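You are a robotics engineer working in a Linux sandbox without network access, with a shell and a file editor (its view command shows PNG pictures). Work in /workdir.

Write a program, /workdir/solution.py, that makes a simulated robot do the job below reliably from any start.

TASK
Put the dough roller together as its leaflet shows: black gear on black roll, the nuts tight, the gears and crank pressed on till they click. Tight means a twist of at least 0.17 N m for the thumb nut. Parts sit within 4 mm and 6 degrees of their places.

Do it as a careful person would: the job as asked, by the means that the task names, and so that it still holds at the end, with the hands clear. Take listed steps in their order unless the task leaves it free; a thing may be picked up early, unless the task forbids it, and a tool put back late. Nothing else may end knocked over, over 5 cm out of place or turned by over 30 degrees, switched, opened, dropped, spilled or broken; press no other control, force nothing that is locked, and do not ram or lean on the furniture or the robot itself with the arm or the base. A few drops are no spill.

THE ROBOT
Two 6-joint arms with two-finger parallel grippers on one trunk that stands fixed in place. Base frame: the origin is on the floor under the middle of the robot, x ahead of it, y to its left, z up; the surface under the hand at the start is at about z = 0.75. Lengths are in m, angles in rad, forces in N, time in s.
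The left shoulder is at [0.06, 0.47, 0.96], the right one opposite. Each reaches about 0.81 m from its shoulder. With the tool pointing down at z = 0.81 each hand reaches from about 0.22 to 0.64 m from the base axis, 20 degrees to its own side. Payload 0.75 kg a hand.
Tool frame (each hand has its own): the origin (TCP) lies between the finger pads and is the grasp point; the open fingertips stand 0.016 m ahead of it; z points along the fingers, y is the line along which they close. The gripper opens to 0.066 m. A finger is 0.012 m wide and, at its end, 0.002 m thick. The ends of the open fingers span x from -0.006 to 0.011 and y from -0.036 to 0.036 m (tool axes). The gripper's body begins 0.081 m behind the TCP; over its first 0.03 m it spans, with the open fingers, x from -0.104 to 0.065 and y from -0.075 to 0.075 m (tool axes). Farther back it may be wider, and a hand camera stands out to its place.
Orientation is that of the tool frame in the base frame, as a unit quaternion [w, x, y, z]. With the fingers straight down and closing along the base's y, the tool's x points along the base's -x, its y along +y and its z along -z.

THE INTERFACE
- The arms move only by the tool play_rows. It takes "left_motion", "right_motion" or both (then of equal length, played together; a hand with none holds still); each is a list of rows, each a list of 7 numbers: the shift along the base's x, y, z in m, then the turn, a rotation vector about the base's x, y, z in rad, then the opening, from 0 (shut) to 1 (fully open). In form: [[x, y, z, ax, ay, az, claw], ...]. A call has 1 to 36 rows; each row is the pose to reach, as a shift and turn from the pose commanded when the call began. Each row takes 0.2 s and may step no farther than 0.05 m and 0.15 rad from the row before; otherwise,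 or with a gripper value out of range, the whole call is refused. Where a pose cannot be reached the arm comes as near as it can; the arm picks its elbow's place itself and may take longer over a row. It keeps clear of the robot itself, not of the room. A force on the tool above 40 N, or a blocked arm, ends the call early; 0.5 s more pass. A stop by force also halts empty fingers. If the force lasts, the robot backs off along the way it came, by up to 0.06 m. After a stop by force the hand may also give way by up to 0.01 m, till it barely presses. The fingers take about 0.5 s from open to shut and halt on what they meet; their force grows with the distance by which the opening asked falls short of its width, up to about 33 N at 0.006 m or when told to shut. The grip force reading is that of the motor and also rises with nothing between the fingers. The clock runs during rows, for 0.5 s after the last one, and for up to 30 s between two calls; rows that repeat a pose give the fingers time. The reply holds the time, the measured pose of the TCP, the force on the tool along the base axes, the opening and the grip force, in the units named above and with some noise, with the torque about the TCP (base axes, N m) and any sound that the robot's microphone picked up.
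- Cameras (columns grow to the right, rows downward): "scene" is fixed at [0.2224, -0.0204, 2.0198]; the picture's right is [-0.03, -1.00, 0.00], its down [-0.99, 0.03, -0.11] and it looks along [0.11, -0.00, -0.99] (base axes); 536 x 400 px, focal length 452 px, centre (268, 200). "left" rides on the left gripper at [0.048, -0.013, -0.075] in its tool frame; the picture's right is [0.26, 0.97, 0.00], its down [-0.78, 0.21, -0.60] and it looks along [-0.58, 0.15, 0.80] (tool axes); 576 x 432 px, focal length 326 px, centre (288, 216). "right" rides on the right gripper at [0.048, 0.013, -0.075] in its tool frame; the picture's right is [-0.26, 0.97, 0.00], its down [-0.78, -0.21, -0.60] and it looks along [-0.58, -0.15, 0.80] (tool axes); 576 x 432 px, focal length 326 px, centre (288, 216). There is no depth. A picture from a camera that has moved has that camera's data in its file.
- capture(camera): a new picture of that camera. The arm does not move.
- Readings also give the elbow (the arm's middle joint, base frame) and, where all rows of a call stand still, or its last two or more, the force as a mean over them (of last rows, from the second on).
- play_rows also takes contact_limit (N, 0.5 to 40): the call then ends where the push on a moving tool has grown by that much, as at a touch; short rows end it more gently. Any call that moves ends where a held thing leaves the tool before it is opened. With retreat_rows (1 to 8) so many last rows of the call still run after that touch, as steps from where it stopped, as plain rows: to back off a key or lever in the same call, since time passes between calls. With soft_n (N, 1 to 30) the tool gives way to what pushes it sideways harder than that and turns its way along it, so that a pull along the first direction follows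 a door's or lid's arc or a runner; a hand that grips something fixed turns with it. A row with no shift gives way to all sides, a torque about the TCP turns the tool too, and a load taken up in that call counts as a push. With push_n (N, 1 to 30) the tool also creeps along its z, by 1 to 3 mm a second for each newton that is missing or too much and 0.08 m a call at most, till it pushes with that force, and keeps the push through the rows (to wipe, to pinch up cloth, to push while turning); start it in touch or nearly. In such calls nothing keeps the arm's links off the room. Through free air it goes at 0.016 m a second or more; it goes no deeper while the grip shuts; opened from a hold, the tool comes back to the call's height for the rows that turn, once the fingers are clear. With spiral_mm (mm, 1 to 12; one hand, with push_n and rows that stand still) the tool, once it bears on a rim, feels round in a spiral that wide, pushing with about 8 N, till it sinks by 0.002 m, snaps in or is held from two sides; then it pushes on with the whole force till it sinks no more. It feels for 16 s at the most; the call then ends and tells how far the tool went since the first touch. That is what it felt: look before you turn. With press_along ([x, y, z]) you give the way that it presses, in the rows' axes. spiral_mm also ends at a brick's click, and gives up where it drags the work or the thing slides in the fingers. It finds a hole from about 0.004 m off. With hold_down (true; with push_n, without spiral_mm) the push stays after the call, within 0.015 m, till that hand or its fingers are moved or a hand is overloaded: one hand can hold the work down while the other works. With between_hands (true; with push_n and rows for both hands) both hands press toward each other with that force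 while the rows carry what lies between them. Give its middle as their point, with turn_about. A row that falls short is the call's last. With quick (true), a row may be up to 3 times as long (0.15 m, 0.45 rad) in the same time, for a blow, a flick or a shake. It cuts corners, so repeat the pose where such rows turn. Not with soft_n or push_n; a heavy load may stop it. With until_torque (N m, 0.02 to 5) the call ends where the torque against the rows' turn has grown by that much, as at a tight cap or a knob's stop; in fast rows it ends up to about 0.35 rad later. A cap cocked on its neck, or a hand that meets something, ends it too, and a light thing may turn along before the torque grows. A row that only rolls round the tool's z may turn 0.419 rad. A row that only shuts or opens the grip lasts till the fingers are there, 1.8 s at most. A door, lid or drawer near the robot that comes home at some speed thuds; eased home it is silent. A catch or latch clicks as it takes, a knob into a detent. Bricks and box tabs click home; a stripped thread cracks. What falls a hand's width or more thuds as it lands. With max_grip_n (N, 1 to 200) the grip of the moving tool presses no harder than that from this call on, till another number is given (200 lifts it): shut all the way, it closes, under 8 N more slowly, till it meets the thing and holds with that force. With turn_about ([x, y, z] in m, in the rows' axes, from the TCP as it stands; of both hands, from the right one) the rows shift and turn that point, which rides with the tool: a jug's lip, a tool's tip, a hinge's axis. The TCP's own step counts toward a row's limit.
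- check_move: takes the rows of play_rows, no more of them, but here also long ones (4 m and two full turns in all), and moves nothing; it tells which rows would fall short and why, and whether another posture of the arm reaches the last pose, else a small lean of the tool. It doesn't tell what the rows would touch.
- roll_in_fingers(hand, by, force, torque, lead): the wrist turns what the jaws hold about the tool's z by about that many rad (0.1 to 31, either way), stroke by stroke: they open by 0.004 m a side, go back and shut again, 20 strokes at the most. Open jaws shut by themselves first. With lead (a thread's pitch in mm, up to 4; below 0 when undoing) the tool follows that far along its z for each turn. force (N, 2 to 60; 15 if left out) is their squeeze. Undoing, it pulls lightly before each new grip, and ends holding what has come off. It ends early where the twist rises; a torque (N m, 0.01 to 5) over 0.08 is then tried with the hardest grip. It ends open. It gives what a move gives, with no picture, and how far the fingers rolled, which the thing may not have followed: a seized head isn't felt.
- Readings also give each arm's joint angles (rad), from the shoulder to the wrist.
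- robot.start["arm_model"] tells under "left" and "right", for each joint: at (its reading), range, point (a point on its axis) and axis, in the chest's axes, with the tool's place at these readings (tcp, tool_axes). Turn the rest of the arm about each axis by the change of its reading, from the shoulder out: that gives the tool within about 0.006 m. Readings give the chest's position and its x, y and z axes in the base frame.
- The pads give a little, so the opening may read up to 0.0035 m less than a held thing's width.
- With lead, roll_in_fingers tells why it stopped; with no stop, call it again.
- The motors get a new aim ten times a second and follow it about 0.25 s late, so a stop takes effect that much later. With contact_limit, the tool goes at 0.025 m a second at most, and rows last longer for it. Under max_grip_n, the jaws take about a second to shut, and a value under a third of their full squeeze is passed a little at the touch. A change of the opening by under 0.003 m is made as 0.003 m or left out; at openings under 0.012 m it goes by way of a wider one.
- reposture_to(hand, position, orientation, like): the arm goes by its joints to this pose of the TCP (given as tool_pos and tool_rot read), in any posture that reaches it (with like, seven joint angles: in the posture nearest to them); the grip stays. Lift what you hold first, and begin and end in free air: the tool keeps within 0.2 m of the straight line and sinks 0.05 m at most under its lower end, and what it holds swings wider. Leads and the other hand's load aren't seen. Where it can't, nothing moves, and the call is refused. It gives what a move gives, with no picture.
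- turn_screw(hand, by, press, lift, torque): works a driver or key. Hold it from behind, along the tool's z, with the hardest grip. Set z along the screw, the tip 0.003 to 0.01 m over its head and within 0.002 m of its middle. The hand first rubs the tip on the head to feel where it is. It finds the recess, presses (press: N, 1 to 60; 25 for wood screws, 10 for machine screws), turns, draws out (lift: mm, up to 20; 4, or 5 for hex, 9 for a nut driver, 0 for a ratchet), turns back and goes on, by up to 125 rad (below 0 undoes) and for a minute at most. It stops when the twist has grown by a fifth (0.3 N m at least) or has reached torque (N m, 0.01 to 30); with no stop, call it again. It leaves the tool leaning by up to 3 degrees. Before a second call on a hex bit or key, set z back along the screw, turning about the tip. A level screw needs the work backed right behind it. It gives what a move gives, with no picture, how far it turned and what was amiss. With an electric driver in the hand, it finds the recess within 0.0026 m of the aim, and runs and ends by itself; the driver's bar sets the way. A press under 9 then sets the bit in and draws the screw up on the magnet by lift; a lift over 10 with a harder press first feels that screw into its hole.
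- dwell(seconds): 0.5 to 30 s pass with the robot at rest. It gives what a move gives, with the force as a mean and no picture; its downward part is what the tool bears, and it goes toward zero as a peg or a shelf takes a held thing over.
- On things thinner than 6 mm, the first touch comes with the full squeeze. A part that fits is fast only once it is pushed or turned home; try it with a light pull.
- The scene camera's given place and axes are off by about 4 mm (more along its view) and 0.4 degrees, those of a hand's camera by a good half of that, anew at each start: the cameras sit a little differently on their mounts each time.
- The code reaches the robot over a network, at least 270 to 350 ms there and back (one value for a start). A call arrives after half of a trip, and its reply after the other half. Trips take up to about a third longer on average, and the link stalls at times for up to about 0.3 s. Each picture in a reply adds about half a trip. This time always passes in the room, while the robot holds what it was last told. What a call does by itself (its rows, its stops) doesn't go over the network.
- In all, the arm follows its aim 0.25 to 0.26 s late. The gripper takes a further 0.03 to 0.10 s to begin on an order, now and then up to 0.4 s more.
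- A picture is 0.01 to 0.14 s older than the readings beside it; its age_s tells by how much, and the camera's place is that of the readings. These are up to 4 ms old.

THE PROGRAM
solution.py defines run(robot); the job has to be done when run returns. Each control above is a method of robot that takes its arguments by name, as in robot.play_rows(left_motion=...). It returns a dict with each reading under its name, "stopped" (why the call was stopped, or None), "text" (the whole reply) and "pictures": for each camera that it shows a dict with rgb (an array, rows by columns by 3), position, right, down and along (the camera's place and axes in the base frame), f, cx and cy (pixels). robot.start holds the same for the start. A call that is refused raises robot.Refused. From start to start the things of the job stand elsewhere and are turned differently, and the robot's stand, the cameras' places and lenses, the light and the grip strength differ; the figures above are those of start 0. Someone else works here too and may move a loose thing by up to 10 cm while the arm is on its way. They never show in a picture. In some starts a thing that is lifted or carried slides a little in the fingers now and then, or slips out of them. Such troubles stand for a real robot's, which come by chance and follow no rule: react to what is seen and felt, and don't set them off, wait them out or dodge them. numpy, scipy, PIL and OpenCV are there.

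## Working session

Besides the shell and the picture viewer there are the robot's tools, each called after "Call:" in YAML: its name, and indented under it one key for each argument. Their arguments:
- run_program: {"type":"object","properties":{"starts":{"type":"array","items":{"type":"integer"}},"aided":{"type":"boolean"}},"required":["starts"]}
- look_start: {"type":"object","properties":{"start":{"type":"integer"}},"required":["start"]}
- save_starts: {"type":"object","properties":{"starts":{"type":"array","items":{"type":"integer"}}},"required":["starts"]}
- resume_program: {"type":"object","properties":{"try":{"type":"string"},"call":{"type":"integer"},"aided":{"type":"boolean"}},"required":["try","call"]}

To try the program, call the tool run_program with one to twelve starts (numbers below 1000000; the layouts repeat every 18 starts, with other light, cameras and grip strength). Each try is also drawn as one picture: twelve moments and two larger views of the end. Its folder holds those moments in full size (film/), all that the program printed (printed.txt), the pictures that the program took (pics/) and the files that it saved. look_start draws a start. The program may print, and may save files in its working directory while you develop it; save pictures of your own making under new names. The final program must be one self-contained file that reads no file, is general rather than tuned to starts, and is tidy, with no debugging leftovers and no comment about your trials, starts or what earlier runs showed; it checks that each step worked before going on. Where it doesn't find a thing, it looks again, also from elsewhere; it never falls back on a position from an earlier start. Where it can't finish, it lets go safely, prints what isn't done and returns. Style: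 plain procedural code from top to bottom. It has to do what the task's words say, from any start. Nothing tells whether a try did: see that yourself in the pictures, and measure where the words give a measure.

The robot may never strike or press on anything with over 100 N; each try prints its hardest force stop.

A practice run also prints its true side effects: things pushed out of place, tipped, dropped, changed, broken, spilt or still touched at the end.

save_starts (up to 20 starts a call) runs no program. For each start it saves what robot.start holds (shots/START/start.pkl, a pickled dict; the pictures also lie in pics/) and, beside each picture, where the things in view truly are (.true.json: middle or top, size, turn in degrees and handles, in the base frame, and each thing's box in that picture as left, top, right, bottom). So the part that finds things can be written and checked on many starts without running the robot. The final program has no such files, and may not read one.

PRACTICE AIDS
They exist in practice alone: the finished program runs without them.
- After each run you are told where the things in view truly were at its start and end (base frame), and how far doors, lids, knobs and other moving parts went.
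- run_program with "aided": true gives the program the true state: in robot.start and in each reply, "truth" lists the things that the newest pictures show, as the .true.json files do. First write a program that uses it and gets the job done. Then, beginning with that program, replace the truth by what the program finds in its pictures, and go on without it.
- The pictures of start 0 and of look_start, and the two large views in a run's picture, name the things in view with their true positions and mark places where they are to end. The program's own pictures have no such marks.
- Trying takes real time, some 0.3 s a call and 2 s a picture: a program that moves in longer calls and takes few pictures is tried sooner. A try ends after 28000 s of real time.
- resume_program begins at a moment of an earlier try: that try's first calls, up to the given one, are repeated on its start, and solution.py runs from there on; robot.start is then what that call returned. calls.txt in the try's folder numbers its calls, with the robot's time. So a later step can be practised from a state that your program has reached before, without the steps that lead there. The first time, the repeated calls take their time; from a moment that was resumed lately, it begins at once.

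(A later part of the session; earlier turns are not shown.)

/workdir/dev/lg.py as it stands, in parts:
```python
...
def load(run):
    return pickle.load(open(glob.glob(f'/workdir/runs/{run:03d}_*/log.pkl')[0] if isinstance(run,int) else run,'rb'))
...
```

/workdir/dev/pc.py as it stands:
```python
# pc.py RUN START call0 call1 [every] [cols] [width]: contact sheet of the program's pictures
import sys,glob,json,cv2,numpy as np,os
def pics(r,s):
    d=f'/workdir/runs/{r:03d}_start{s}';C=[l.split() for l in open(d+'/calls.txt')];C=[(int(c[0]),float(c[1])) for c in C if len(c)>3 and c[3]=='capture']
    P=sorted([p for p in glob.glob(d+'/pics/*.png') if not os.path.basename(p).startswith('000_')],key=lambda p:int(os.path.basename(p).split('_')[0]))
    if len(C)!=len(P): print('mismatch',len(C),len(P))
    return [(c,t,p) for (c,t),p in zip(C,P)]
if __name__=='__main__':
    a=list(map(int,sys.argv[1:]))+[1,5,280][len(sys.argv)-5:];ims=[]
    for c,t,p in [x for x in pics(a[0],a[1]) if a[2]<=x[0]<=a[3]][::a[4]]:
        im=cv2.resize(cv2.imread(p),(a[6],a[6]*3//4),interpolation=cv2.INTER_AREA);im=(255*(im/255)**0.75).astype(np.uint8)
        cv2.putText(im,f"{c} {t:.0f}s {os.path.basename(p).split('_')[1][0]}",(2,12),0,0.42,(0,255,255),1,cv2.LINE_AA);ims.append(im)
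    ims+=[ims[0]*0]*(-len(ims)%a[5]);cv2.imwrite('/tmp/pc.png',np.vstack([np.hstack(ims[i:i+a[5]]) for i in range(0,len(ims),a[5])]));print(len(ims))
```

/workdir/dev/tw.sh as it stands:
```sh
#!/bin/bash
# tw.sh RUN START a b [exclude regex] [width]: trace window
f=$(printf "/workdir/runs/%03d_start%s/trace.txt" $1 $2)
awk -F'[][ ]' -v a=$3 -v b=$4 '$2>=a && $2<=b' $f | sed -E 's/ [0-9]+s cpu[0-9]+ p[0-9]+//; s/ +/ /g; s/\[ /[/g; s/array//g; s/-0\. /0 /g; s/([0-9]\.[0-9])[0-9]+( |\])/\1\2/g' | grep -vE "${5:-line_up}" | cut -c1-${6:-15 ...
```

```bash
cd /workdir; cat src/80_fitting.py
```

```text
# ---------------------------------------------------------------- putting parts into their seats

NUT_TWIST = 0.3
WRIST_END = 2.7


def move_frame(T):
    """The frame has been shifted, and with it all that is mounted on it."""
    frame = things_named('frame')[0]
    shift = lying_at(T[:3, 3], np.arctan2(T[1, 0], T[0, 0])) @ inv(lying_at(frame['T'][:3, 3], np.arctan2(frame['T'][1, 0], frame['T'][0, 0])))
    for thing in [frame] + [step['thing'] for step in STEPS if step['thing']]:
        thing['T'] = shift @ thing['T']


def fit_frame(views, others=()):
    """The frame in some views: where it is believed to be or, if that fits clearly better, shifted."""
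    frame = things_named('frame')[0]
    fits = [fit(views, frame['shape'], frame['T'], belief([spread, spread, 0.0003, 0.001, 0.001, 5 * spread]), reaches, all_but(frame) + list(others), 2)
            for spread, reaches in ((0.001, (10, 7, 5, 3, 2)), (0.008, (26, 18, 12, 8, 5, 3, 2)))]
    steady, moved = (found['edges'] @ found['counts'] / (found['counts'].sum() + 20) for found in fits)
    found = fits[int(moved > steady + 0.03)]
    note('  frame', round(steady, 2), round(moved, 2), found['counts'], difference(found['seen'][-1], frame['T']) * [1000, 1000, 1000, 57, 57, 57])  #dev
    snap('frame', views, frame['shape'], found['seen'], all_but(frame))  #dev
    if max(steady, moved) < 0.22 and found['counts'].sum() > 200:
        frame['lost'] = True
        raise Setback('the frame is not where it was')
    if moved > max(steady + 0.1, 0.55) and found['counts'].sum() > 200 and mismatch(frame['shape'], fits[1]['T'], frame['T']) > 0.008:
        note('FRAME MOVED')  #dev
        move_frame(fits[1]['T'])
    return found


def frame_seen(view):
    """The frame's pose as this view shows it, which takes the arm's remaining error out.
    If the part in that hand hides the frame, the other hand's camera has to help from here on."""
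    thing = view['arm']['held']
    if not (thing and thing['hides frame']):
        found = fit_frame([view])
        if found['edges'][0] > 0.25 and found['counts'][0] > 30:
            return found['seen'][0]
        if thing:
            thing.update({'hides frame': True, 'in doubt': True})
    return frame_pose()


def anchor(views, others=()):
    """Sets the cameras' poses right by the frame in their pictures."""
    found = fit_frame(views, others)
    for view, seen, edges, count in zip(views, found['seen'], found['edges'], found['counts']):
        if edges > 0.25 and count > 30:
            view['T'] = frame_pose() @ inv(seen) @ view['T']


def second_look(arm):
    """One camera tells badly how the held part lies. The other hand's looks from two sides, and the part's pose is corrected."""
    thing, helper, tool = arm['held'], other_arm(arm), tool_of(arm)
    shape, blinded, pad = thing['shape'], is_blinded(arm), apply(tool, (0, 0, 0.01))
    fingers = [solid + EY * arm['width'] / 2 for solid in KINDS['finger']['solids']]
    gripper = dict(shape=make_shape(mirrored(fingers, 1) + [box(*(corners.T.ravel() / MM)) for corners in BODY], 20), T=tool)
    others, thing['T'] = all_but(thing) + [gripper], tool @ thing['in hand']
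    views = close_views(helper, marks_of(thing), 2 + blinded, others, [] if blinded else [dict(T=tool @ arm['mount'])])
    park(helper)
    view = look(arm['hand'])
    see_held(arm, view)
    if not views:
        thing['in doubt'] = False
        return
    anchor(views, [gripper])
    own = inv(frame_seen(view)) @ thing['T']
    own, thing['in doubt'] = frame_pose() @ own, False

    def fitted(T, reaches):
        return judge(views, shape, fit(views, shape, T, belief([0.004] * 3 + [0.03] * 3), reaches, others, 0.5), others)
    found = max([fitted(own, reaches) for reaches in ((6, 4, 3, 2), (14, 10, 7, 5, 3, 2))], key=quality_of)
    changes = [np.r_[0, 0, 0, angle * tool[:3, 1]] for angle in (0.12, -0.12, 0.25, -0.25, 0.4, -0.4, 0.55, -0.55)]
    changes += [np.r_[tool[:3, [0, 2]] @ slide, 0, 0, 0] for slide in circle(0.006, sides=6)]
    slid = max([fitted(nudged(own, change, pad), (14, 10, 7, 5, 3, 2)) for change in changes], key=quality_of)
    note('  second look', round(found['quality'], 2), round(slid['quality'], 2), found['counts'], found['edges'], *[difference(inv(frame_pose()) @ aligned(shape, f['T'], own), inv(frame_pose()) @ own) * [1000, 1000, 1000, 57, 57, 57] for f in (found, slid)], truth_error(shape, found['T']))  #dev
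    found = slid if slid['quality'] > found['quality'] + 0.04 + min(12 * mismatch(shape, slid['T'], found['T']), 0.1) else found
    snap('second', views, shape, found['seen'], others)  #dev
    if found['quality'] > 0.3 and found['counts'].sum() > max(25, 20 * (mismatch(shape, found['T'], own) / MM - 2)):
        change = inv(own) @ aligned(shape, found['T'], own)
        thing.update({'in hand': thing['in hand'] @ change, 'correction': thing['correction'] @ change})


def leading_point(shape, T, way):
    """The middle of the side of a part that goes in first."""
    corners = apply(T, shape['corners'])
    return T[:3, 3] + way * np.max((corners - T[:3, 3]) @ way)


def left_to_go(arm, T, way):
    return (T[:3, 3] - (tool_of(arm) @ arm['held']['in hand'])[:3, 3]) @ way


def seat_seen(arm, place, step):
    """Looks at the held part and the frame. Returns the pose of the seat (place, in the frame's axes) and the way in."""
    view = look(arm['hand'])
    see_held(arm, view)
    frame = frame_seen(view)
    return frame @ place, frame[:3, :3] @ step['way']


def hover(arm, place, step, height, within=0.4 * MM):
    """Lines the held part up with its seat, at a height before it. While its pose is in doubt it keeps a little farther off,
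    and the other hand looks at it."""
    thing = arm['held']
    for _ in range(5):
        T, way = seat_seen(arm, place, step)
        aloft = shifted(T, -way * (height + 0.005 * thing['in doubt']))
        tool = tool_for(arm, aloft)
        far = miss(arm, tool)
        if far > 0.003:
            glide(arm, tool, 0.006)
        if thing['in doubt']:
            second_look(arm)
            check_hold(arm, place)
            continue
        line_up(arm, tool, leading_point(thing['shape'], aloft, way), way, min(thing['shape']['radius'], 0.05), within)
        if far < 15 * within:
            break
    return T, way


def check_hold(arm, place):
    """Makes sure that the hand will have room at the seat, with the part as it now lies in the fingers. Each time it asks for less."""
    thing = arm['held']
    if hand_room(tool_for(arm, frame_pose() @ place)[None], thing['grasp']['opening'], obstacles())[0] < -0.0015 * (1 + thing.get('cramped', 0)):
        thing['cramped'] = thing.get('cramped', 0) + 1
        raise Setback(f"the {thing['shape']['name']} has turned too far in the fingers")


def come_before(arm, hold, place, step):
    """Carries the held part to where it is still clear of the frame, and lines it up there."""
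    T, way, cloud = frame_pose() @ place, frame_pose()[:3, :3] @ step['way'], obstacles()
    check_hold(arm, place)
    height = step['entry'] + 0.013
    q = nearest_posture(arm, tool_for(arm, shifted(T, -way * height)), hold['q'])
    while clearance(arm, q, arm['width'], cloud)[0] < 0.009 and height < step['entry'] + 0.05:
        if not np.any(np.abs(postures(arm, tool_for(arm, shifted(T, -way * (height + 0.005))))[0] - q).max(1) < 0.5):
            break
        height += 0.005
        q = nearest_posture(arm, tool_for(arm, shifted(T, -way * height)), q)
    travel(arm, q)
    if height > step['entry'] + 0.014:
        hover(arm, place, step, height, 0.8 * MM)


def rub(arm, T, way, radius):
    """Takes the held part round its way in, in a small loop made with the light joints, while it bears gently along the way."""
    shape, along = arm['held']['shape'], np.outer(way, way)
    centre = nearest_posture(arm, tool_for(arm, shifted(T, -way * left_to_go(arm, T, way))), arm['q'])
    point = leading_point(shape, tool_of(arm) @ arm['held']['in hand'], way)
    J, outward = jacobian(arm, centre, point), unit(np.cross(way, point - arm['shoulder']))
    weights = np.block([[np.eye(3), 0 * along], [0 * along, min(shape['radius'], 0.05) * (0.35 * np.eye(3) + 0.65 * along)]])
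    angles = np.linspace(0, 2 * np.pi, 17)[:, None]
    ring = np.cos(angles) * outward + np.sin(angles) * np.cross(way, outward)
    loop = np.c_[radius * ring, np.sin(3 * angles) * way * min(0.4 * radius / shape['radius'], 0.03)]
    A = weights @ J
    qs = centre + np.linalg.solve(A.T @ A + np.diag([1e-5, 10, 2e-3, 1e-5, 1e-5, 1e-5]), A.T @ weights @ loop.T).T
    ways = np.clip(np.diff(np.vstack([centre, qs]), axis=0) / 0.0006, -1, 1) * (1, 0, 1, 1, 1, 1)
    ways[0, 2] = 0
    aims = resting_aim(arm, qs) + 0.9 * ways * friction_band(arm, centre) + GIVE * ((4 * way + 0.6 * np.cross(way, ring)) @ J[:3])
    play({arm['hand']: np.vstack([aims, resting_aim(arm, qs[-1]) + GIVE * (4 * way @ J[:3])])})


def feel_in(arm, T, way, end, enough):
    """Slides the held part on till it is so far from its seat (end), in short steps that keep any touch gentle.
    Where it is held up farther out than is enough, it is rubbed round the spot till it slips in."""
    radii, lead, left, rubbed_at = [], 0, left_to_go(arm, T, way), np.inf
    log = []  #dev
    while left > end and not has_lost(arm):
        stride = np.clip(left - end + 0.001, 0.0025, 0.0035)
        follow(arm, straight(arm, tool_for(arm, shifted(T, -way * (left - stride - lead))), 0.0018), hold=1)
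        gone = left - left_to_go(arm, T, way)
        lead = np.clip(lead + 0.5 * (stride - gone), -0.002, 0.002)
        log.append(where(arm, T, way))  #dev
        if gone < 0.35 * stride:
            if left < rubbed_at - 0.004:
                radii, rubbed_at = [0.003, 0.0022, 0.0013], left
            if left - gone < enough or not radii:
                break
            rub(arm, T, way, radii.pop())
            lead /= 2
            log.append('R' + where(arm, T, way))  #dev
        left = left_to_go(arm, T, way)
    note('  feel', ' '.join(log))  #dev


def enter(arm, place, step, entry, end, enough):
    """Puts the held part in from a height (entry) and looks whether it has come far enough. Returns the seat's pose and the way in."""
    across = np.eye(3)[np.abs(step['way']) < 0.5]
    for attempt, offset in enumerate(np.vstack([np.zeros((3, 2)), circle(0.002, sides=4)]) @ across):
        arm['held']['in doubt'] |= is_blinded(arm) or attempt in (1, 2, 5)
        T, way = hover(arm, shifted(place, offset), step, entry + 0.003)
        feel_in(arm, T, way, end, enough)
        seen, way = seat_seen(arm, place, step)
        note('  entry', step['name'], attempt, round(left_to_go(arm, T, way) * 1000, 1), 'seen', where(arm, seen, way), 'of', enough * 1000)  #dev
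        seen = shifted(seen, way * ((T - seen)[:3, 3] @ way) / 2)
        aside = norm(np.cross((seen - tool_of(arm) @ arm['held']['in hand'])[:3, 3], way))
        if left_to_go(arm, seen, way) < enough + min(attempt + 1, 3) * 0.5 * MM and aside < 0.0045 + 0.05 * entry:
            return seen, way
        glide(arm, shifted(tool_of(arm), -way * max(entry + 0.004 - left_to_go(arm, seen, way), 0.005)), 0.005)
    raise Setback(f"the {step['name']} does not go in")


def start_in(arm, place, step, started):
    """Brings the held part as far as it goes without force. The cover passes the nuts and the gears a little aside."""
    name, entry = step['name'], 0.008 if started else step['entry']
    if started and name in FASTENED:
        return seat_seen(arm, place, step)
    if name in PRESSED:
        return enter(arm, place, step, entry, entry - 0.009, entry - 0.006)
    if name == 'nut':
        return enter(arm, place, step, entry, 0.003, 0.009)
    if name == 'cover':
        return enter(arm, shifted(place, 0.0025 * EX), step, entry, 0.0105, 0.0125)
    return enter(arm, place, step, entry, -0.004, 0.003)


def lower_cover(arm, T, way):
    """Leans the cover's outer wall on the boss that guides it and slides it down."""
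    T = shifted(T, -0.004 * T[:3, 0])
    glide(arm, tool_for(arm, shifted(T, -way * 0.0105)))
    feel_in(arm, T, way, -0.004, 0.003)
    return True


def bed_in(arm, T, way):
    """Rubs the tray on the base, so that it drops between the ridges that hold it."""
    rub(arm, T, way, 0.0025)
    note('  bedded', where(arm, T, way))  #dev
    return True


def press_on(arm, T, way):
    """Presses a gear or the crank along its shaft till it snaps home. The joints are aimed so that the push is straight."""
    SOUNDS.clear()
    force, left = 0, left_to_go(arm, T, way)
    for _ in range(40):
        stride = 0.008 if left > 0.012 else 0.003
        aims = aims_along(arm, straight(arm, tool_for(arm, shifted(T, -way * (left - stride))), 0.002))[0]
        play({arm['hand']: aims + GIVE * (way @ jacobian(arm, arm['q'], T[:3, 3] - way * left)[:3]) * force})
        gone, left = left - left_to_go(arm, T, way), left_to_go(arm, T, way)
        note('  press', force, 'left', round(left * 1000, 1), felt(arm), difference(tool_of(arm), tool_for(arm, shifted(T, -way * left))) * [1000, 1000, 1000, 57, 57, 57])  #dev
        if any('snap' in sound or 'click' in sound for sound in SOUNDS):
            return True
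        if force > 42 or left < -0.012 or has_lost(arm):
            break
        force = force + 4 if gone < 0.4 * stride else max(force - 2 * (gone > stride), 0)
    return False


def tighten(arm):
    """Turns on in small steps with the full grip. Returns whether the twist rose to what a tight nut takes."""
    set_fingers(arm, 0, max_grip_n=200)
    twists = [0]
    for turned in range(16):
        reply = spin(arm, 0.06 if twists[-1] < 0.18 else 0.03)
        twists.append(-np.array(reply[arm['hand'] + '_torque']) @ tool_of(arm)[:3, 2])
        note('   twist', round(twists[-1], 2), round(arm['q'][5], 3))  #dev
        if twists[-1] > NUT_TWIST or (turned > 3 and twists[-1] < 0.11):
            break
    return max(twists) > NUT_TWIST - 0.05


def over_stud(arm, T, way):
    """The tool's pose for turning a nut, rolled as it now is. The fingertips stay above the bar's rib."""
    R = tool_of(arm)[:3, :3]
    return pose(T[:3, 3] - way * (0.0095 + TIP), turn(np.cross(R[:, 2], way)) @ R)


def open_round_nut(arm, T, way):
    set_fingers(arm, 0.0315, max_grip_n=200)
    if miss(arm, over_stud(arm, T, way)) > 0.0018:
        glide(arm, over_stud(arm, T, way), 0.004, 0.0015)


def screw_on(arm, T, way):
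    """Runs a nut down its stud with strokes of the wrist, the last ones slowly, and tightens it."""
    if not is_along_stud(arm['held']['grasp']):
        return False
    turned = 0
    for _ in range(14):
        set_fingers(arm, 0, max_grip_n=15)
        if arm['width'] < 0.019:
            break
        before = arm['q'][5] * arm['side']
        stopped = spin(arm, max(WRIST_END - 0.6 - before, 0.01), 0.17 if turned > 29.5 else 0.41, until_torque=0.12)['stopped']
        turned += arm['q'][5] * arm['side'] - before
        note('  stroke', round(turned, 1), bool(stopped), in_frame(arm), felt(arm))  #dev
        if stopped and norm(np.cross((T - tool_of(arm))[:3, 3], way)) > 0.003:
            open_round_nut(arm, T, way)
        if (stopped or turned > 36 or arm['held'].get('started')) and tighten(arm):
            return True
        open_round_nut(arm, T, way)
        spin(arm, -WRIST_END - arm['q'][5] * arm['side'])
    return False


def drive_home(arm, T, way, name):
    """Finishes what was started. Returns whether it felt right; the part stays where it is in any case."""
    finish = press_on if name in PRESSED else {'nut': screw_on, 'cover': lower_cover, 'tray': bed_in}.get(name)
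    try:
        return not finish or finish(arm, T, way)
    except TROUBLES:
        note('SETBACK in finishing', trouble())  #dev
        return False


def is_seated(step, offset):
    """Whether a part is in its place. The rolls have some end play, which the gears and the crank share; the tray has play too,
    but must lie flat. A nut's lean can't be told, and the crank turns freely."""
    name = step['name']
    play = 0.003 * (name in PRESSED or 'roll' in name)
    shift = offset[:3] - np.clip(offset[0], -play, play) * EX
    if name == 'tray':
        return norm(shift[:2]) < 0.0042 and abs(shift[2]) < 0.002 and norm(offset[3:5]) < 0.02 and abs(offset[5]) < 0.075
    return norm(shift[:2]) < 0.003 and abs(shift[2]) < 0.0028 and (name == 'nut' or norm(offset[3 + (name == 'crank'):]) < 0.075)


def check_seat(arm, thing, step):
    """Measures how a part sits in the frame. Returns its offset from its place (a shift and a turn in the frame's axes),
    or None if it is not clearly seen there. A poor fit is held against all other ways in which the part might lie."""
    shape, others, views = thing['shape'], all_but(thing), [look(arm['hand'])]
    home = aligned(shape, frame_pose() @ step['T'], thing['T'])
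    clear = 0.33 if step['name'] == 'nut' else max(0.48 - 0.05 * step['checks'], 0.33)
    short = [shifted(home, frame_pose()[:3, 0] * out) for out in np.arange(0.005, step['entry'], 0.005) if step['name'] in PRESSED]
    step['checks'] += 1

    def fitted(T, spreads, reaches):
        prior = belief(spreads, frame_pose()[:3, :3])
        return judge(views, shape, fit(views, shape, T, prior, reaches, others, 0.5), others)
    for count in (1, 2):
        views += close_views(arm, marks_of(thing), count, others, views)
        anchor(views)
        free = max([fitted(T, [0.004] * 3 + [0.08] * 3, (12, 8, 6, 4, 3, 2)) for T in [home, thing['T']] + short], key=quality_of)
        slid = shifted(home, np.clip(free['T'][:3, 3] - home[:3, 3], -0.004, 0.004) * (1, 1, 0))
        seated = max([fitted(T, [0.002, 0.002, 0.0005, 0.005, 0.005, 0.02], (5, 4, 3, 2)) for T in (home, slid)], key=quality_of)
        found = free if free['quality'] > seated['quality'] + 0.04 else seated
        if found['quality'] < 0.56 and step['name'] != 'nut':
            otherwise = examine(views, shape, apply(home, shape['middle']), 0.008 + 0.3 * shape['radius'], others)
            note('  otherwise', round(otherwise['quality'], 2), otherwise['quality'] and truth_error(shape, otherwise['T']))  #dev
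            found = otherwise if otherwise['quality'] > found['quality'] + 0.08 else found
        T = aligned(shape, found['T'], home)
        offset = difference(inv(frame_pose()) @ T, inv(frame_pose()) @ home)
        note('  seat', round(seated['quality'], 2), round(free['quality'], 2), found['counts'], offset * [1000, 1000, 1000, 57, 57, 57], 'truth', truth_seat(step))  #dev
        snap('seat', views[-count - 1:], shape, [T] * (count + 1), others)  #dev
        if found['quality'] > clear + 0.07 and is_seated(step, offset):
            break
    if found['quality'] < clear:
        return None
    thing.update(T=T, views=views)
    return offset
```

```bash
cd /workdir; dev/tw.sh 43 2002 780 946 "line_up" 210 | head -150
```

```text
[781] twist 0.0 -2.15
[782] twist 0.0 -2.208
[783] twist 0.0 -2.267
[784] twist 0.0 -2.327
[785] twist 0.0 -2.389
[791] stroke 4.9 False [-70.5 -42.8 127.2] F [-0.5, -0.8, -1.1] T [0.07, 0.08, 0.0] w 0.0 g 12.5
[793] twist 0.0 -2.147
[794] twist 0.0 -2.206
[795] twist 0.0 -2.267
[796] twist 0.0 -2.332
[797] twist 0.0 -2.389
[801] stroke 9.7 False [-70.6 -42.5 127.1] F [1.2, -1.2, 0.0] T [0.04, 0.12, 0.0] w 0.0 g 12.8
[803] twist 0.0 -2.147
[804] twist 0.0 -2.215
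[805] twist 0.0 -2.271
[806] twist 0.0 -2.328
[807] twist 0.0 -2.391
[811] stroke 14.5 False [-70.5 -42.8 126.9] F [0.3, -0.3, -1.0] T [0.07, 0.03, 0.0] w 0.0 g 11.8
[813] twist 0.0 -2.157
[814] twist 0.0 -2.211
[815] twist 0.0 -2.276
[816] twist 0.0 -2.335
[817] twist 0.0 -2.393
[821] stroke 19.3 False [-70.4 -43.5 126.7 ] F [0.8, -0.6, -0.8] T [0.03, 0.15, 0.0] w 0.0 g 13.0
[823] twist 0.0 -2.154
[824] twist 0.0 -2.215
[825] twist 0.0 -2.274
[826] twist 0.0 -2.334
[827] twist 0.0 -2.396
[831] stroke 24.1 False [-70.2 -43.8 127.1] F [1.7, -0.9, -2.1] T [0.06, 0.04, 0.0] w 0.0 g 12.7
[833] twist 0.0 -2.143
[834] twist -0.0 -2.204
[835] twist 0.0 -2.271
[836] twist 0.0 -2.328
[837] twist 0.0 -2.391
[841] stroke 28.8 False [-70.3 -43.6 127.8] F [0.6, -0.4, -0.8] T [-0.09, 0.14, 0.0] w 0.0 g 15.6
[843] twist 0.0 -2.147
[844] twist 0.0 -2.208
[845] twist 0.0 -2.267
[846] twist 0.0 -2.327
[847] twist 0.0 -2.389
[853] stroke 33.6 False [-70.2 -43.8 125.2] F [0.1, 0.3, -1.9] T [0.02, -0.01, 0.0] w 0.0 g 15.8
[855] twist 0.0 -2.152
[856] twist 0.0 -2.206
[857] twist -0.0 -2.271
[858] twist 0.0 -2.325
[859] twist 0.0 -2.389
[863] play_rows stopped in row 12 (left hand): the torque grew by the amount asked; the commanded pose is now the measured one stopped in row 12 (left hand): the torque grew by the amount asked; the commanded p
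[863] stroke 35.3 True [-69.9 -45.6 126.5] F [-0.2, 0.1, 0.7] T [0.08, 0.07, 0.0] w 0.0 g 12.7
[866] twist 0.3 0.965
[872] frame 0.6 0.6 [365 467] [0.2 -0.1 0.0 -0.0 -0.1 0.0]
[872] seat 0.3 0.5 [144 145] [-0.4 0.3 -0.4 1.5 1.5 0 ] truth (([0.8, 0.9, -0.5]), 0, None)
[872] STEP nut done
[877] inspect nut 0.7 at [285. -643. 760.] up [0.0 -0.0 1. ] err [5. 2. 2.] tilt 0
[877] PLAN nut 3.0 right [0. 0. 11.] [-0.1 -0.4 -0.8] [0.4 0.2 -0.8] [-70.1 44.1]
[879] sight 0.7 113 [-0.2 -0.0 1.0]
[881] sight 0.7 118 [-0.1 -0.4 0.6]
[884] at grasp [0.1 -0.2 -0.2] 
[885] grip 22.2 of 24.0
[885] drawn in 0.3 0 0.02
[887] held 0.4 0.4 [74] 17 [-0.8 0.0 -0.4 0.0 0. 0. ] [0.5 0.3 -2.4 0.0 0.0 0.0] 22.2
[889] held 0.4 0.4 [74] 11 [-0.5 -0.0 -0.7 0 0.0 0 ] [-1.1 0.3 -1.1 -0.9 -2.5 -0.5] 22.2
[889] frame 0.7 0.7 [99] [0.3 -0.8 0.4 -0.0 -0.1 0 ]
[895] held 0.4 0.4 [74] 11 [-0.5 -0.0 -0.7 0 0. 0 ] [-1.7 0.1 -2.0 -0.4 -5.8 -0.2] 22.2
[895] frame 0.7 0.7 [100] [0.1 -0.5 0.4 -0.0 -0.1 -0.0]
[900] feel (0.9 -0.4 16.0) (-0.4 0.5 13.1) (0.2 0.2 9.6) (0.1 0.5 6.2) (-0.5 0.9 6.1)
[901] held 0.3 0.3 [74] 17 [-0.3 -0.1 -0.5 -0.0 0.0 -0.0] [-2.0 0.0 -1.6 -0.6 -6.3 -0.3] 22.2
[901] frame 0.6 0.6 [89] [0.4 -0.6 0.3 -0.0 -0.0 -0.0]
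[901] entry nut 0 6.0 seen (-0.9 0.6 6.1) of 9.0
[907] frame 0.6 0.6 [244 174] [-0.1 -1.3 0.8 -0.1 0.2 0.4]
[907] seat 0.3 0.6 [109 145] [-0.7 0.8 5.4 1.5 0.8 0. ] truth (([0.3, 0.7, 5.5]), 0, None)
[911] frame 0.7 0.7 [244 174 404 126] [0.0 -0.4 0.4 0 0.1 0.0]
[911] seat 0.2 0.4 [117 145 140 161] [-0.6 0.6 5.5 2.1 -0.8 0. ] truth (([0.3, 0.7, 5.5]), 0, None)
[911] STEP nut NOT DONE
[911] PLAN nut 0.1 left [0. 0. 11.] [0.0 -0.0 -1. ] [0. 0 -1.] [-70.1 44.1]
[914] sight 0.5 139 [-1.0 -0.3 -0.8]
[916] sight 0.5 180 [-0.8 -0.1 -0.2]
[919] at grasp [0.0 0.2 -0.6] 
[920] grip 22.2 of 24.0
[922] held 0.3 0.3 [121] 17 [0.2 0.2 -0.4 -0.0 0.0 0. ] [0.8 0.2 -0.7 -0.1 1.7 0. ] 22.2
[923] held 0.3 0.3 [121] 17 [0.3 0.2 -0.5 -0.0 0.0 0. ] [0.8 0.1 -0.7 -0.0 1.3 0. ] 22.2
[923] frame 0.7 0.6 [358] [0.0 -0.0 -0.1 -0.0 -0.0 -0.1]
[925] stroke 0.3 False [-70.1 43.1 127.4] F [-0.9, 0.2, -0.9] T [-0.03, 0.06, 0.0] w 0.0 g 18.0
[927] twist -0.0 -2.152
[928] twist 0.0 -2.215
[929] twist -0.0 -2.272
[930] twist -0.0 -2.334
[931] twist -0.0 -2.396
[941] frame 0.6 0.6 [210 420] [-0.3 -0.1 -0.5 0.1 -0.1 -0.1]
[941] seat 0.1 0.1 [160 123] [0.6 1.0 -0.4 -0.0 0.0 0 ] truth (([-0.2, -88.3, -0.5]), 0, None)
[945] frame 0.6 0.6 [210 415 500 267] [0.3 0.2 0.3 -0.0 -0.0 -0.1]
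[945] seat 0.1 0.1 [160 122 127 107] [0.1 0.2 -0.5 -0.0 -0.0 0. ] truth (([-0.2, -88.3, -0.5]), 0, None)
[945] STEP nut NOT DONE
```

```bash
cd /workdir; cat src/90_job.py; cat src/75_handling.py
```

```text
# ---------------------------------------------------------------- the job

def easiest_part(steps):
    """The part to fetch next for one of these seats; one that was left half in comes first."""
    name = steps[0]['name']
    for step in steps:
        if step['thing']:
            return step['thing']
    if not any(thing['state'] == 'loose' for thing in things_named(name)):
        take_stock(look_round(), 0.3)
    things = [thing for thing in things_named(name) if thing['state'] == 'loose']
    if not things:
        raise Setback(f'no {name} is to be seen')
    return things[0] if len(things) == 1 else min(things, key=lambda thing: min(plan(thing, steps)['cost'], 30) + thing.get('setbacks', 0))


def lying_on(points, margin, *ignored):
    """The loose parts that come within a margin of some points."""
    tree = cKDTree(points)
    return [thing for thing in loose_things() if not thing.get('started') and all(thing is not other for other in ignored)
            and tree.query(apply(thing['T'], cloud_of(thing['shape']))[:, :points.shape[1]])[0].min() < margin]


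def is_overturned(thing):
    name, ups = thing['shape']['name'], twins_of(thing['shape'])[:, :3, :3] @ thing['T'][2, :3]
    return name in TOPPLES and np.max(ups @ np.transpose(STANDS[name])) < 0.7


def make_room(thing, steps):
    """Moves aside a loose part that keeps the hand from this one or from its seat; failing that, rights this one or slides it on."""
    spots, moved = [middle_of(thing)] + [(frame_pose() @ step['T'])[:3, 3] for step in steps], thing.setdefault('moved for it', [])
    others = [other for other in loose_things() if other is not thing and moved.count(id(other)) < 2]
    others = sorted(others, key=lambda other: norm(spots - middle_of(other)).min())[:4]
    if plan(thing, steps, others)['cost'] == np.inf:
        return put_aside(thing, apply(frame_pose(), FOOTPRINT), TOPPLES[thing['shape']['name']]) if is_overturned(thing) else push_free(thing)
    for ignored in [[other] for other in others] + [others[:count] for count in range(2, len(others) + 1)]:
        way = plan(thing, steps, ignored)
        if way['cost'] < np.inf:
            moved.append(id(ignored[-1]))
            spots = np.array(spots + [middle_of(ignored[-1]), apply(way['end']['T'], thing['shape']['middle'])])
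            disc = np.vstack([circle(radius) for radius in (0.01, 0.035, 0.06)])
            return put_aside(ignored[-1], (spots[:, None] + np.c_[disc, np.zeros(len(disc))]).reshape(-1, 3))


def is_threaded(thing, step):
    """Whether a nut, a gear or the crank is on this seat's stud or shaft."""
    offset = (inv(frame_pose()) @ thing['T'] - step['T'])[:3, 3]
    return norm(np.cross(offset, step['way'])) < 0.004 and -0.004 < -offset @ step['way'] < step['entry'] - 0.003


def review(arm, step, home):
    """Looks how a part sits that was let go at its seat; home tells whether it was felt to get there.
    The step may be done, the part may be left on its way in, which marks it as started, or it lies loose."""
    thing, name = step['thing'], step['name']
    offset = None if name in PRESSED and home else check_seat(arm, thing, step)
    if offset is None and name in FASTENED and home:
        offset, thing['T'] = np.zeros(6), frame_pose() @ step['T']
    if offset is None:
        thing['started'] = False
    elif (home or name in PRESSED and thing['mounted twice']) and is_seated(step, offset):
        step['done'], thing['state'], thing['started'] = True, 'fixed', False
    elif name in FASTENED:
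        thing['started'] = is_threaded(thing, step)
    else:
        thing['started'] = name in ('tray', 'cover') and norm(offset[:3]) < 0.015


def mount(arm, hold, step):
    """Puts the held part into its seat, lets go and checks it."""
    thing, name, started = arm['held'], step['name'], arm['held'].get('started')
    if started:
        place = aligned(thing['shape'], step['T'], inv(frame_pose()) @ thing['T'])
    else:
        place = inv(frame_pose()) @ hold['T']
        come_before(arm, hold, place, step)
    thing['way'] = frame_pose()[:3, :3] @ step['way'] * (step['entry'] + 0.015)
    home = drive_home(arm, *start_in(arm, place, step, started), name)
    step['thing'], thing['started'], thing['mounted twice'] = thing, name in FASTENED, started
    let_go(arm, thing['grasp']['opening'])
    if name == 'crank':
        call('dwell', seconds=25)
    review(arm, step, home)


def work_on(steps):
    """One carry toward filling one of some seats for the same kind of part."""
    thing = easiest_part(steps)
    for other in lying_on(apply(frame_pose() @ steps[0]['T'], cloud_of(thing['shape'])), 0.003, thing, *things_named(steps[0]['name']))[:1]:
        return put_aside(other, apply(frame_pose(), FOOTPRINT))
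    if thing.get('started'):
        steps = [step for step in steps if step['thing'] is thing]
        if thing.pop('setbacks', 0):
            return review(nearer_arm(middle_of(thing)), steps[0], False)
    else:
        inspect(thing)
        if steps[0]['name'] in PRESSED and is_threaded(thing, steps[0]):
            steps[0]['thing'] = thing
            thing.update(started=True, way=-frame_pose()[:3, 0] * (steps[0]['entry'] + 0.015))
    way = plan(thing, steps)
    note('PLAN', steps[0]['name'], round(float(way['cost']), 1), *(way['cost'] < np.inf and (way['start']['arm']['hand'], way['start']['grasp']['point'] * 1000, way['start']['tool'][:3, 2], way['end']['tool'][:3, 2], way['step'] and way['step']['T'][:2, 3] * 1000) or ()))  #dev
    if way['cost'] == np.inf and thing.get('started'):
        raise Setback(f"no way to take hold of the {steps[0]['name']} again")
    if way['cost'] == np.inf:
        return make_room(thing, steps)
    thing['setbacks'] = thing.get('setbacks', 0) + 1
    if thing['setbacks'] % 3 == 0 and 'way' not in thing and thing['shape']['round_about'] is None:
        return push_free(thing)
    arm, step = way['start']['arm'], way['step']
    pick(thing, way['start'])
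    thing['setbacks'] = 0
    for other in steps:
        other['thing'] = thing if thing.get('started') else None
    if not step:
        way['start']['grasp']['cost'] += 0.2
        return set_down(arm, way['end'])
    keep(cam='state', state=state(), call=NOW['calls'], tag='picked')  #dev
    try:
        mount(arm, way['end'], step)
    except Setback:
        if arm['held']:
            thing['grasp']['cost'] += 0.5
            thing['tolls'] = thing.get('tolls', 0) + 1.5 * (np.array(HANDS) == arm['hand'])[:, None]
        raise
    note('STEP', step['name'], 'done' if step['done'] else 'NOT DONE')  #dev
    keep(cam='state', state=state(), call=NOW['calls'], tag=step['name'])  #dev


def withdraw(arm):
    """Takes a hand out of a tight spot: a held part back along its way in, an empty hand back along its fingers."""
    thing = arm['held']
    if thing and not thing.get('started'):
        way, qs = way_out(thing), [arm['q']]
        for distance in np.arange(0.005, norm(way) + 0.04, 0.005):
            try:
                qs.append(nearest_posture(arm, shifted(tool_of(arm), -unit(way) * distance), qs[-1]))
            except Setback:
                break
        tight = np.flatnonzero(clearance(arm, qs, arm['width'], obstacles()) < 0.008)
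        if len(tight) and len(qs) > 1:
            follow(arm, qs[1:tight[-1] + 3])
    elif thing or arm['claw'] == 0 or clearance(arm, arm['q'], arm['width'], obstacles())[0] < 0.004:
        let_go(arm, max(arm['width'] + 0.008, 0.02))


def recover():
    """After a setback: frees both hands and, if need be, finds the frame again."""
    for thing in things_named('tray', 'cover'):
        thing['started'] = False
    for arm in ARMS.values():
        for remedy in (check_grip, withdraw, lambda arm: arm['held'] and put_down(arm)):
            try:
                remedy(arm)
            except TROUBLES:
                note('RECOVERY SETBACK', trouble())  #dev
                continue
    if LINK['knocked'] and not any(arm['held'] for arm in ARMS.values()):
        LINK['knocked'] = False
        check_places()
    if things_named('frame')[0].get('lost'):
        find_frame_again()
        things_named('frame')[0]['lost'] = False


def keep_trying(task, finished, attempts):
    """Repeats a task till it is finished, putting things right after each setback. Gives up if the same one keeps coming."""
    troubled, setbacks = False, []
    for _ in range(attempts):
        try:
            if troubled or LINK['knocked']:
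                recover()
            if finished() or setbacks and setbacks[-8:] == setbacks[-1:] * 8:
                break
            troubled = any(arm['held'] for arm in ARMS.values())
            if not troubled:
                task()
                setbacks = []
        except TROUBLES as setback:
            note('SETBACK', trouble())  #dev
            print(f'Setback: {setback}.')
            troubled, setbacks = True, setbacks + [str(setback)]
    return finished()


def assemble():
    for name in dict.fromkeys(step['name'] for step in STEPS):
        steps = [step for step in STEPS if step['name'] == name]
        if not keep_trying(lambda: work_on([step for step in steps if not step['done']]), lambda: all(step['done'] for step in steps), 18 + 6 * len(steps)):
            return


def first_views():
    """The pictures of the survey, which is made anew if the frame or a board is not found."""
    for _ in range(3):
        try:
            return survey()
        except TROUBLES:
            THINGS.clear()
    raise Setback('the frame and the boards are not to be seen')


def teetering():
    """The tall parts that stand at a board's rim, from where a jolt of the board would throw them."""
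    ring = np.c_[circle(0.016, sides=8), np.zeros(8)]
    return [thing for thing in loose_things() if middle_of(thing)[2] > TABLE_Z + 0.05 and np.ptp(floor_under(middle_of(thing) + ring)) > 0]


def get_ready():
    views = first_views()
    if take_stock(views, 0.45):
        take_stock(views + look_round(), 0.3)
    keep(cam='state', state=state(), call=NOW['calls'], tag='surveyed')  #dev
    keep_trying(lambda: put_aside(teetering()[0], room_for_dragging(corridor_to(working_place()))), lambda: not teetering(), 3)
    keep_trying(bring_frame_near, lambda: norm(working_place()[:3, 3] - frame_pose()[:3, 3]) < 0.009, 12)
    keep(cam='state', state=state(), call=NOW['calls'], tag='ready')  #dev


def clear_hands():
    for _ in range(2):
        recover()
    for arm in ARMS.values():
        park(arm)


def run(robot):
    LINK['robot'] = robot
    set_up_arms(robot.start)
    try:
        get_ready()
        assemble()
        clear_hands()
    except TROUBLES as trouble:
        print(f'Stopped: {trouble}.')
    missing = [step['name'] for step in STEPS if not step['done']]
    print('Not done: ' + ', '.join(missing) if missing else 'The dough roller is put together.')


# ---------------------------------------------------------------- picking up and putting down

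def sight(thing):
    """Looks once more at a part that the hand is about to take. Returns its pose as this hand sees it from here."""
    shape, views, others = thing['shape'], thing['views'], all_but(thing)
    if thing.get('started') and shape['name'] == 'tray':
        return frame_seen(views[-1]) @ inv(frame_pose()) @ thing['T']
    lean = 0.004 if lies_flat(shape, thing['T']) else 0.05

    def fitted(shift):
        found = fit(views, shape, shifted(thing['T'], shift), belief([0.004] * 3 + [lean, lean, 0.1]), (10, 7, 5, 3, 2), others, 1.8)
        return judge(views[-1:], shape, {key: found[key][-1:] for key in ('counts', 'edges', 'seen')}, others)
    last = fitted(np.zeros(3))
    if last['quality'] < 0.5:
        other = max([fitted(shift) for shift in np.vstack([np.eye(3), -np.eye(3)]) * 0.003], key=quality_of)
        last = other if other['quality'] > last['quality'] + 0.08 else last
    note('  sight', round(last['quality'], 2), last['counts'][0], difference(last['seen'][0], thing['T'])[:3] * 1000)  #dev
    snap('sight', views[-1:], shape, last['seen'])  #dev
    if last['quality'] < 0.3 or mismatch(shape, last['seen'][0], thing['T']) > 0.012:
        raise Setback(f"the {shape['name']} is not where it was")
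    return aligned(shape, last['seen'][0], thing['T'])


def grip(arm, grasp):
    """Shuts the fingers and checks that they have met something as wide as the grasp."""
    set_fingers(arm, 0, 2)
    note('  grip', round(arm['width'] * 1000, 1), 'of', round(grasp['width'] * 1000, 1))  #dev
    return np.clip(grasp['width'] - 0.005, 0.3 * grasp['width'], 0.78 * grasp['width']) < arm['width'] < grasp['width'] + 0.004


def let_go(arm, opening):
    """Eases the arm, opens the fingers and draws the hand back."""
    thing, arm['held'] = arm['held'], None
    if thing:
        thing.update(T=tool_of(arm) @ thing['in hand'], state='loose', views=[])
    play({arm['hand']: aims_along(arm, arm['q'], 0)[0]})
    set_fingers(arm, opening, 2)
    tools = np.array([backed(tool_of(arm), share * STAND_OFF) for share in (1, 0.7, 0.4, 0.2)])
    rooms = np.where(np.isfinite(postures(arm, tools)).any((1, 2)), hand_room(tools, opening, obstacles()), -1)
    glide(arm, tools[np.minimum(rooms, 0.003).argmax()], 0.008)


def approach(thing, hold):
    """Brings the open hand round a part, steered by its camera. Returns the part's pose as the hand last saw it."""
    arm, grasp, shape = hold['arm'], hold['grasp'], thing['shape']
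    on_part, T = inv(thing['T']) @ hold['tool'], thing['T']
    park(other_arm(arm))
    arm['claw'] = grasp['opening'] / OPEN
    travel(arm, straight(arm, backed(hold['tool'], STAND_OFF), 0.02, hold['q'])[-1])
    near = 0.004 + min(0.02, np.max(TIP - apply(inv(on_part), shape['corners'])[:, 2]))
    for distance in (near + 0.004, near):
        thing['views'] = thing['views'][-3:] + [look(arm['hand'])]
        T = sight(thing)
        tool = T @ on_part
        if distance > near:
            glide(arm, backed(tool, distance))
        else:
            line_up(arm, backed(tool, distance), tool[:3, 3], tool[:3, 2], 0.02, max(0.0005, (grasp['opening'] - grasp['width']) / 12))
    low = room_gap(apply(hold['tool'], hand_points(grasp['opening'])[:8])).min() < 0.0012
    glide(arm, shifted(tool, -0.004 * EZ * low), 0.005, None if low else 0.0012)
    for _ in range(2):
        if low and tool_of(arm)[2, 3] > tool[2, 3] + 0.0025:
            note('  lower', difference(tool_of(arm), tool)[:3] * 1000)  #dev
            follow(arm, straight(arm, shifted(tool, -0.004 * EZ), 0.003), 0.3, force=-1.5 * EZ)
    note('  at grasp', difference(tool_of(arm), tool)[:3] * 1000, 'low' * int(low))  #dev
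    return T


def centred(tool, T, grasp):
    """The part's pose in tool axes once the shutting fingers have squared it between them."""
    in_hand = inv(tool) @ T
    planned = inv(grasp['tools'][0])
    point, axis = apply(in_hand, grasp['point']), in_hand[:3, :3] @ planned[1, :3]
    return nudged(in_hand, np.r_[-point[1] * EY, np.cross(axis, EY)], point)


def has_lost(arm):
    return arm['width'] < max(arm['held']['gripped'] - 0.0045, 0.4 * arm['held']['gripped'])


def check_grip(arm):
    """Notices if the fingers have lost what they held."""
    thing = arm['held']
    if thing and has_lost(arm):
        T = tool_of(arm) @ thing['in hand']
        corners = apply(T, thing['shape']['corners'])
        thing.update(state='loose', started=False, views=[], T=shifted(T, -EZ * (corners[:, 2] - floor_under(corners)).min()))
        thing.pop('way', None)
        thing['grasp']['cost'] += 1
        arm['held'] = None
        raise Setback(f"the {thing['shape']['name']} has slipped out of the fingers")


def is_blinded(arm):
    """A held tray or chute fills the picture of the hand's camera with bare metal."""
    return arm['held']['shape']['name'] in ('tray', 'chute')


def see_held(arm, view):
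    """Finds the held part's pose in the fingers. It is taken to lie as it was gripped unless the picture clearly says otherwise;
    the bigger the change, the clearer it has to be, and a big one leaves the pose in doubt."""
    check_grip(arm)
    thing, tool = arm['held'], tool_pose(arm, view['joints'][arm['hand']])
    if is_blinded(arm):
        thing['T'] = tool @ thing['in hand']
        return
    shape, expected, pad = thing['shape'], tool @ thing['as gripped'], apply(tool, (0, 0, 0.01))
    L, others = lever(expected[:3, 3], pad), all_but(thing)

    def fitted(slide, spin, spreads, reaches):
        guess = nudged(expected, np.r_[tool[:3, [0, 2]] @ slide, spin * tool[:3, 1]], pad)
        return judge([view], shape, fit([view], shape, guess, L.T @ belief(spreads, tool[:3, :3]) @ L, reaches, others, 0.05), others)

    def merit(slid):
        return slid['quality'] - min(8 * mismatch(shape, slid['T'], found['T']), 0.12)
    found = fitted((0, 0), 0, [0.001, 0.0003, 0.001, 0.005, 0.006, 0.005], (9, 6, 4, 3, 2))
    usual = thing.get('held quality', 0.62)
    poor = int(found['quality'] < 0.9 * usual)
    spins = [0] + [0.1, -0.1, 0.25, -0.25] * poor + [0.4, -0.4, 0.55, -0.55, 0.75, -0.75] * int(found['quality'] < 0.7 * usual)
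    fits = [fitted((0, 0), spin, [0.002, 0.0004, 0.002, 0.04, 0.06, 0.03], (16, 11, 7, 4, 3, 2)) for spin in spins]
    fits += [fitted(slide, 0, [0.003, 0.0004, 0.003, 0.01, 0.02, 0.01], (14, 10, 7, 4, 3, 2)) for slide in list(circle(0.006, sides=6)) * poor]
    slid = max(fits, key=merit)
    note('  held', round(found['quality'], 2), round(slid['quality'], 2), found['counts'], len(fits), *[difference(inv(tool) @ aligned(shape, f['T'], expected), thing['as gripped']) * [1000, 1000, 1000, 57, 57, 57] for f in (found, slid)], round(arm['width'] * 1000, 1))  #dev
    if merit(slid) > max(found['quality'] + 0.03, 0.27):
        if mismatch(shape, slid['T'], found['T']) > 0.003:
            thing.update({'correction': np.eye(4), 'in doubt': True})
            note('  SLID', round(mismatch(shape, slid['T'], found['T']) * 1000, 1))  #dev
        found = slid
        thing['as gripped'] = inv(tool) @ aligned(shape, slid['T'], expected)
    snap('held', [view], shape, found['seen'], others)  #dev
    if found['quality'] > 0.25:
        thing['in hand'] = inv(tool) @ aligned(shape, found['T'], expected) @ thing['correction']
        thing['held quality'] = max(found['quality'], usual - 0.03)
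    thing['T'] = tool @ thing['in hand']


def lift_out(arm):
    """Takes the held part out of its place. One that lies at the table's edge is first drawn over the table, as low as there is room."""
    thing, tool, rise = arm['held'], tool_of(arm), -way_out(arm['held'])
    inward = TABLE['near'] + 0.055 - apply(tool @ thing['in hand'], thing['shape']['middle'])[0]
    for share, side in [(share, side) for share in (0.3, 0.6) for side in (0, -0.7, 0.7)] * int(inward > 0.015 and 'way' not in thing):
        over_table = shifted(tool, inward * (EX + side * EY))
        try:
            up = straight(arm, shifted(tool, share * rise), 0.005)
            across = straight(arm, shifted(over_table, (share + 0.1) * rise), 0.01, up[-1])
            onward = np.vstack([across, straight(arm, shifted(over_table, rise), 0.006, across[-1])])
        except Setback:
            continue
        if clearance(arm, onward, arm['width'], obstacles()).min() > 0.003 and np.abs(onward[:, 4]).min() > 0.2:
            note('  drawn in', share, side, round(inward, 3))  #dev
            return follow(arm, np.vstack([up, onward]), 0.3)
    glide(arm, shifted(tool, rise), 0.006)


def pick(thing, hold):
    arm, grasp = hold['arm'], hold['grasp']
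    twin = inv(thing['T']) @ hold['T']
    T = approach(thing, hold) @ twin
    tool = tool_of(arm)
    if not grip(arm, grasp):
        grasp['cost'] += 0.5
        let_go(arm, grasp['opening'])
        raise Setback(f"the fingers missed the {thing['shape']['name']}")
    thing.pop('held quality', None)
    thing.update({'state': 'held', 'gripped': arm['width'], 'grasp': grasp, 'correction': np.eye(4), 'in doubt': False})
    thing.setdefault('first place', hold['T'])
    thing['in hand'] = thing['as gripped'] = centred(tool, T, grasp)
    arm['held'] = thing
    thing['hides frame'] = is_blinded(arm)
    lift_out(arm)
    thing.pop('way', None)
    see_held(arm, look(arm['hand']))


def tool_for(arm, T):
    return T @ inv(arm['held']['in hand'])


def carry_to(arm, T, like):
    """Carries the held part through free air to a pose and looks at it there."""
    travel(arm, nearest_posture(arm, tool_for(arm, T), like))
    view = look(arm['hand'])
    see_held(arm, view)
    return view


def set_down(arm, hold):
    """Stands the held part on the table."""
    thing = arm['held']
    carry_to(arm, shifted(hold['T'], 0.035 * EZ), hold['q'])
    thing.pop('way', None)
    glide(arm, tool_for(arm, shifted(hold['T'], 0.004 * EZ)), 0.008)
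    for depth in (0.003, 0.006):
        goal = tool_for(arm, shifted(hold['T'], -depth * EZ))
        follow(arm, straight(arm, goal, 0.002))
        note('  down', depth, difference(tool_of(arm), goal)[:3] * 1000)  #dev
        if tool_of(arm)[2, 3] - goal[2, 3] > 0.002:
            break
    let_go(arm, thing['grasp']['opening'])
    thing['T'] = settled(thing['shape'], thing['T'])


def lay_down(arm):
    """Lowers the held part where it is, till it meets something, and lets go."""
    for _ in range(50):
        goal = shifted(tool_of(arm), -0.008 * EZ)
        follow(arm, straight(arm, goal, 0.003), hold=1)
        if tool_of(arm)[2, 3] > goal[2, 3] + 0.005:
            break
    arm['held'].pop('way', None)
    let_go(arm, arm['held']['grasp']['opening'])


def put_down(arm):
    """Frees the hand: stands the part on a free spot, puts a roll back on its rack or, failing all else, lays the part down as it hangs."""
    thing, cloud, h = arm['held'], obstacles(), HANDS.index(arm['hand'])
    shape = thing['shape']
    grasps = [dict(thing['grasp'], tools=twins_of(shape) @ inv(thing['in hand']))]
    hanging = unit(np.vstack([-EZ, np.c_[circle(0.6, sides=4), -np.ones(4)]]) @ thing['in hand'][:3, :3])
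    for ups in (None, shape['rests'], hanging):
        on_rack = 'roll' in shape['name'] and ups is None
        where = site(thing['first place'], -0.045 * EZ, grasps) if on_rack else staging(shape, grasps, cloud, ups=ups)
        for _ in range(3):
            hold = None
            while not hold and where['least'][:, h].min(initial=np.inf) < np.inf:
                hold = settle(where, where['least'][:, h, 0].argmin(), h, 0, grasps, cloud)
            if not hold:
                break
            try:
                return set_down(arm, hold)
            except Setback:
                note('  not put down', trouble())  #dev
                if not arm['held']:
                    return
                where['least'][norm(where['places'][:, :3, 3] - hold['T'][:3, 3]) < 0.03] = np.inf
    thing['stuck'] = thing.get('stuck', 0) + 1
    if thing['stuck'] > 1:
        lay_down(arm)
```

```bash
cd /workdir; d=$(ls -d runs/*43*2002* tries/*43*2002* 2>/dev/null); echo $d; cat dev/tw.sh; ls
```

```text
runs/043_start2002
#!/bin/bash
# tw.sh RUN START a b [exclude regex] [width]: trace window
f=$(printf "/workdir/runs/%03d_start%s/trace.txt" $1 $2)
awk -F'[][ ]' -v a=$3 -v b=$4 '$2>=a && $2<=b' $f | sed -E 's/ [0-9]+s cpu[0-9]+ p[0-9]+//; s/ +/ /g; s/\[ /[/g; s/array//g; s/-0\. /0 /g; s/([0-9]\.[0-9])[0-9]+( |\])/\1\2/g' | grep -vE "${5:-line_up}" | cut -c1-${6:-150}
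__pycache__
bak
build.sh
dev
list_truth.py
list_truth2.py
pics
runs
shots
solution.py
src
start0
truth.txt
```

```bash
cd /workdir; ls runs/043_start2002 | head -20; sed -n 918,945p runs/043_start2002/calls.txt | cut -c1-220; python3 - <<'E'
import pickle
L=pickle.load(open('/workdir/runs/043_start2002/log.pkl','rb'))
print(type(L), len(L))
print([ (k if not isinstance(k,dict) else list(k.keys())) for k in (L[:3] if isinstance(L,list) else L)])
E
```

```text
calls.txt
film
film.png
log.pkl
pics
printed.txt
solution.py
trace.txt
918 2144.3 s play_rows
919 2146.0 s play_rows
920 2147.5 s play_rows
921 2149.2 s play_rows
922 2149.6 s capture
923 2150.5 s capture
924 2152.7 s play_rows
925 2153.8 s play_rows
926 2155.4 s play_rows
927 2156.5 s play_rows
928 2157.7 s play_rows
929 2158.9 s play_rows
930 2160.1 s play_rows
931 2161.2 s play_rows
932 2162.9 s play_rows
933 2164.8 s play_rows
934 2168.3 s play_rows
935 2170.8 s play_rows
936 2172.2 s play_rows
937 2173.7 s play_rows
938 2176.4 s play_rows
939 2176.8 s capture
940 2180.1 s play_rows
941 2180.6 s capture
942 2185.9 s play_rows
943 2186.3 s capture
944 2191.5 s play_rows
945 2192.0 s capture
<class 'dict'> 7
['cam', 'pic', 'read', 'truth', 'state', 'call', 'where']
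```

```bash
cd /workdir; python3 dev/pc.py 43 2002 912 946 1 4 400
```

```text
8
```

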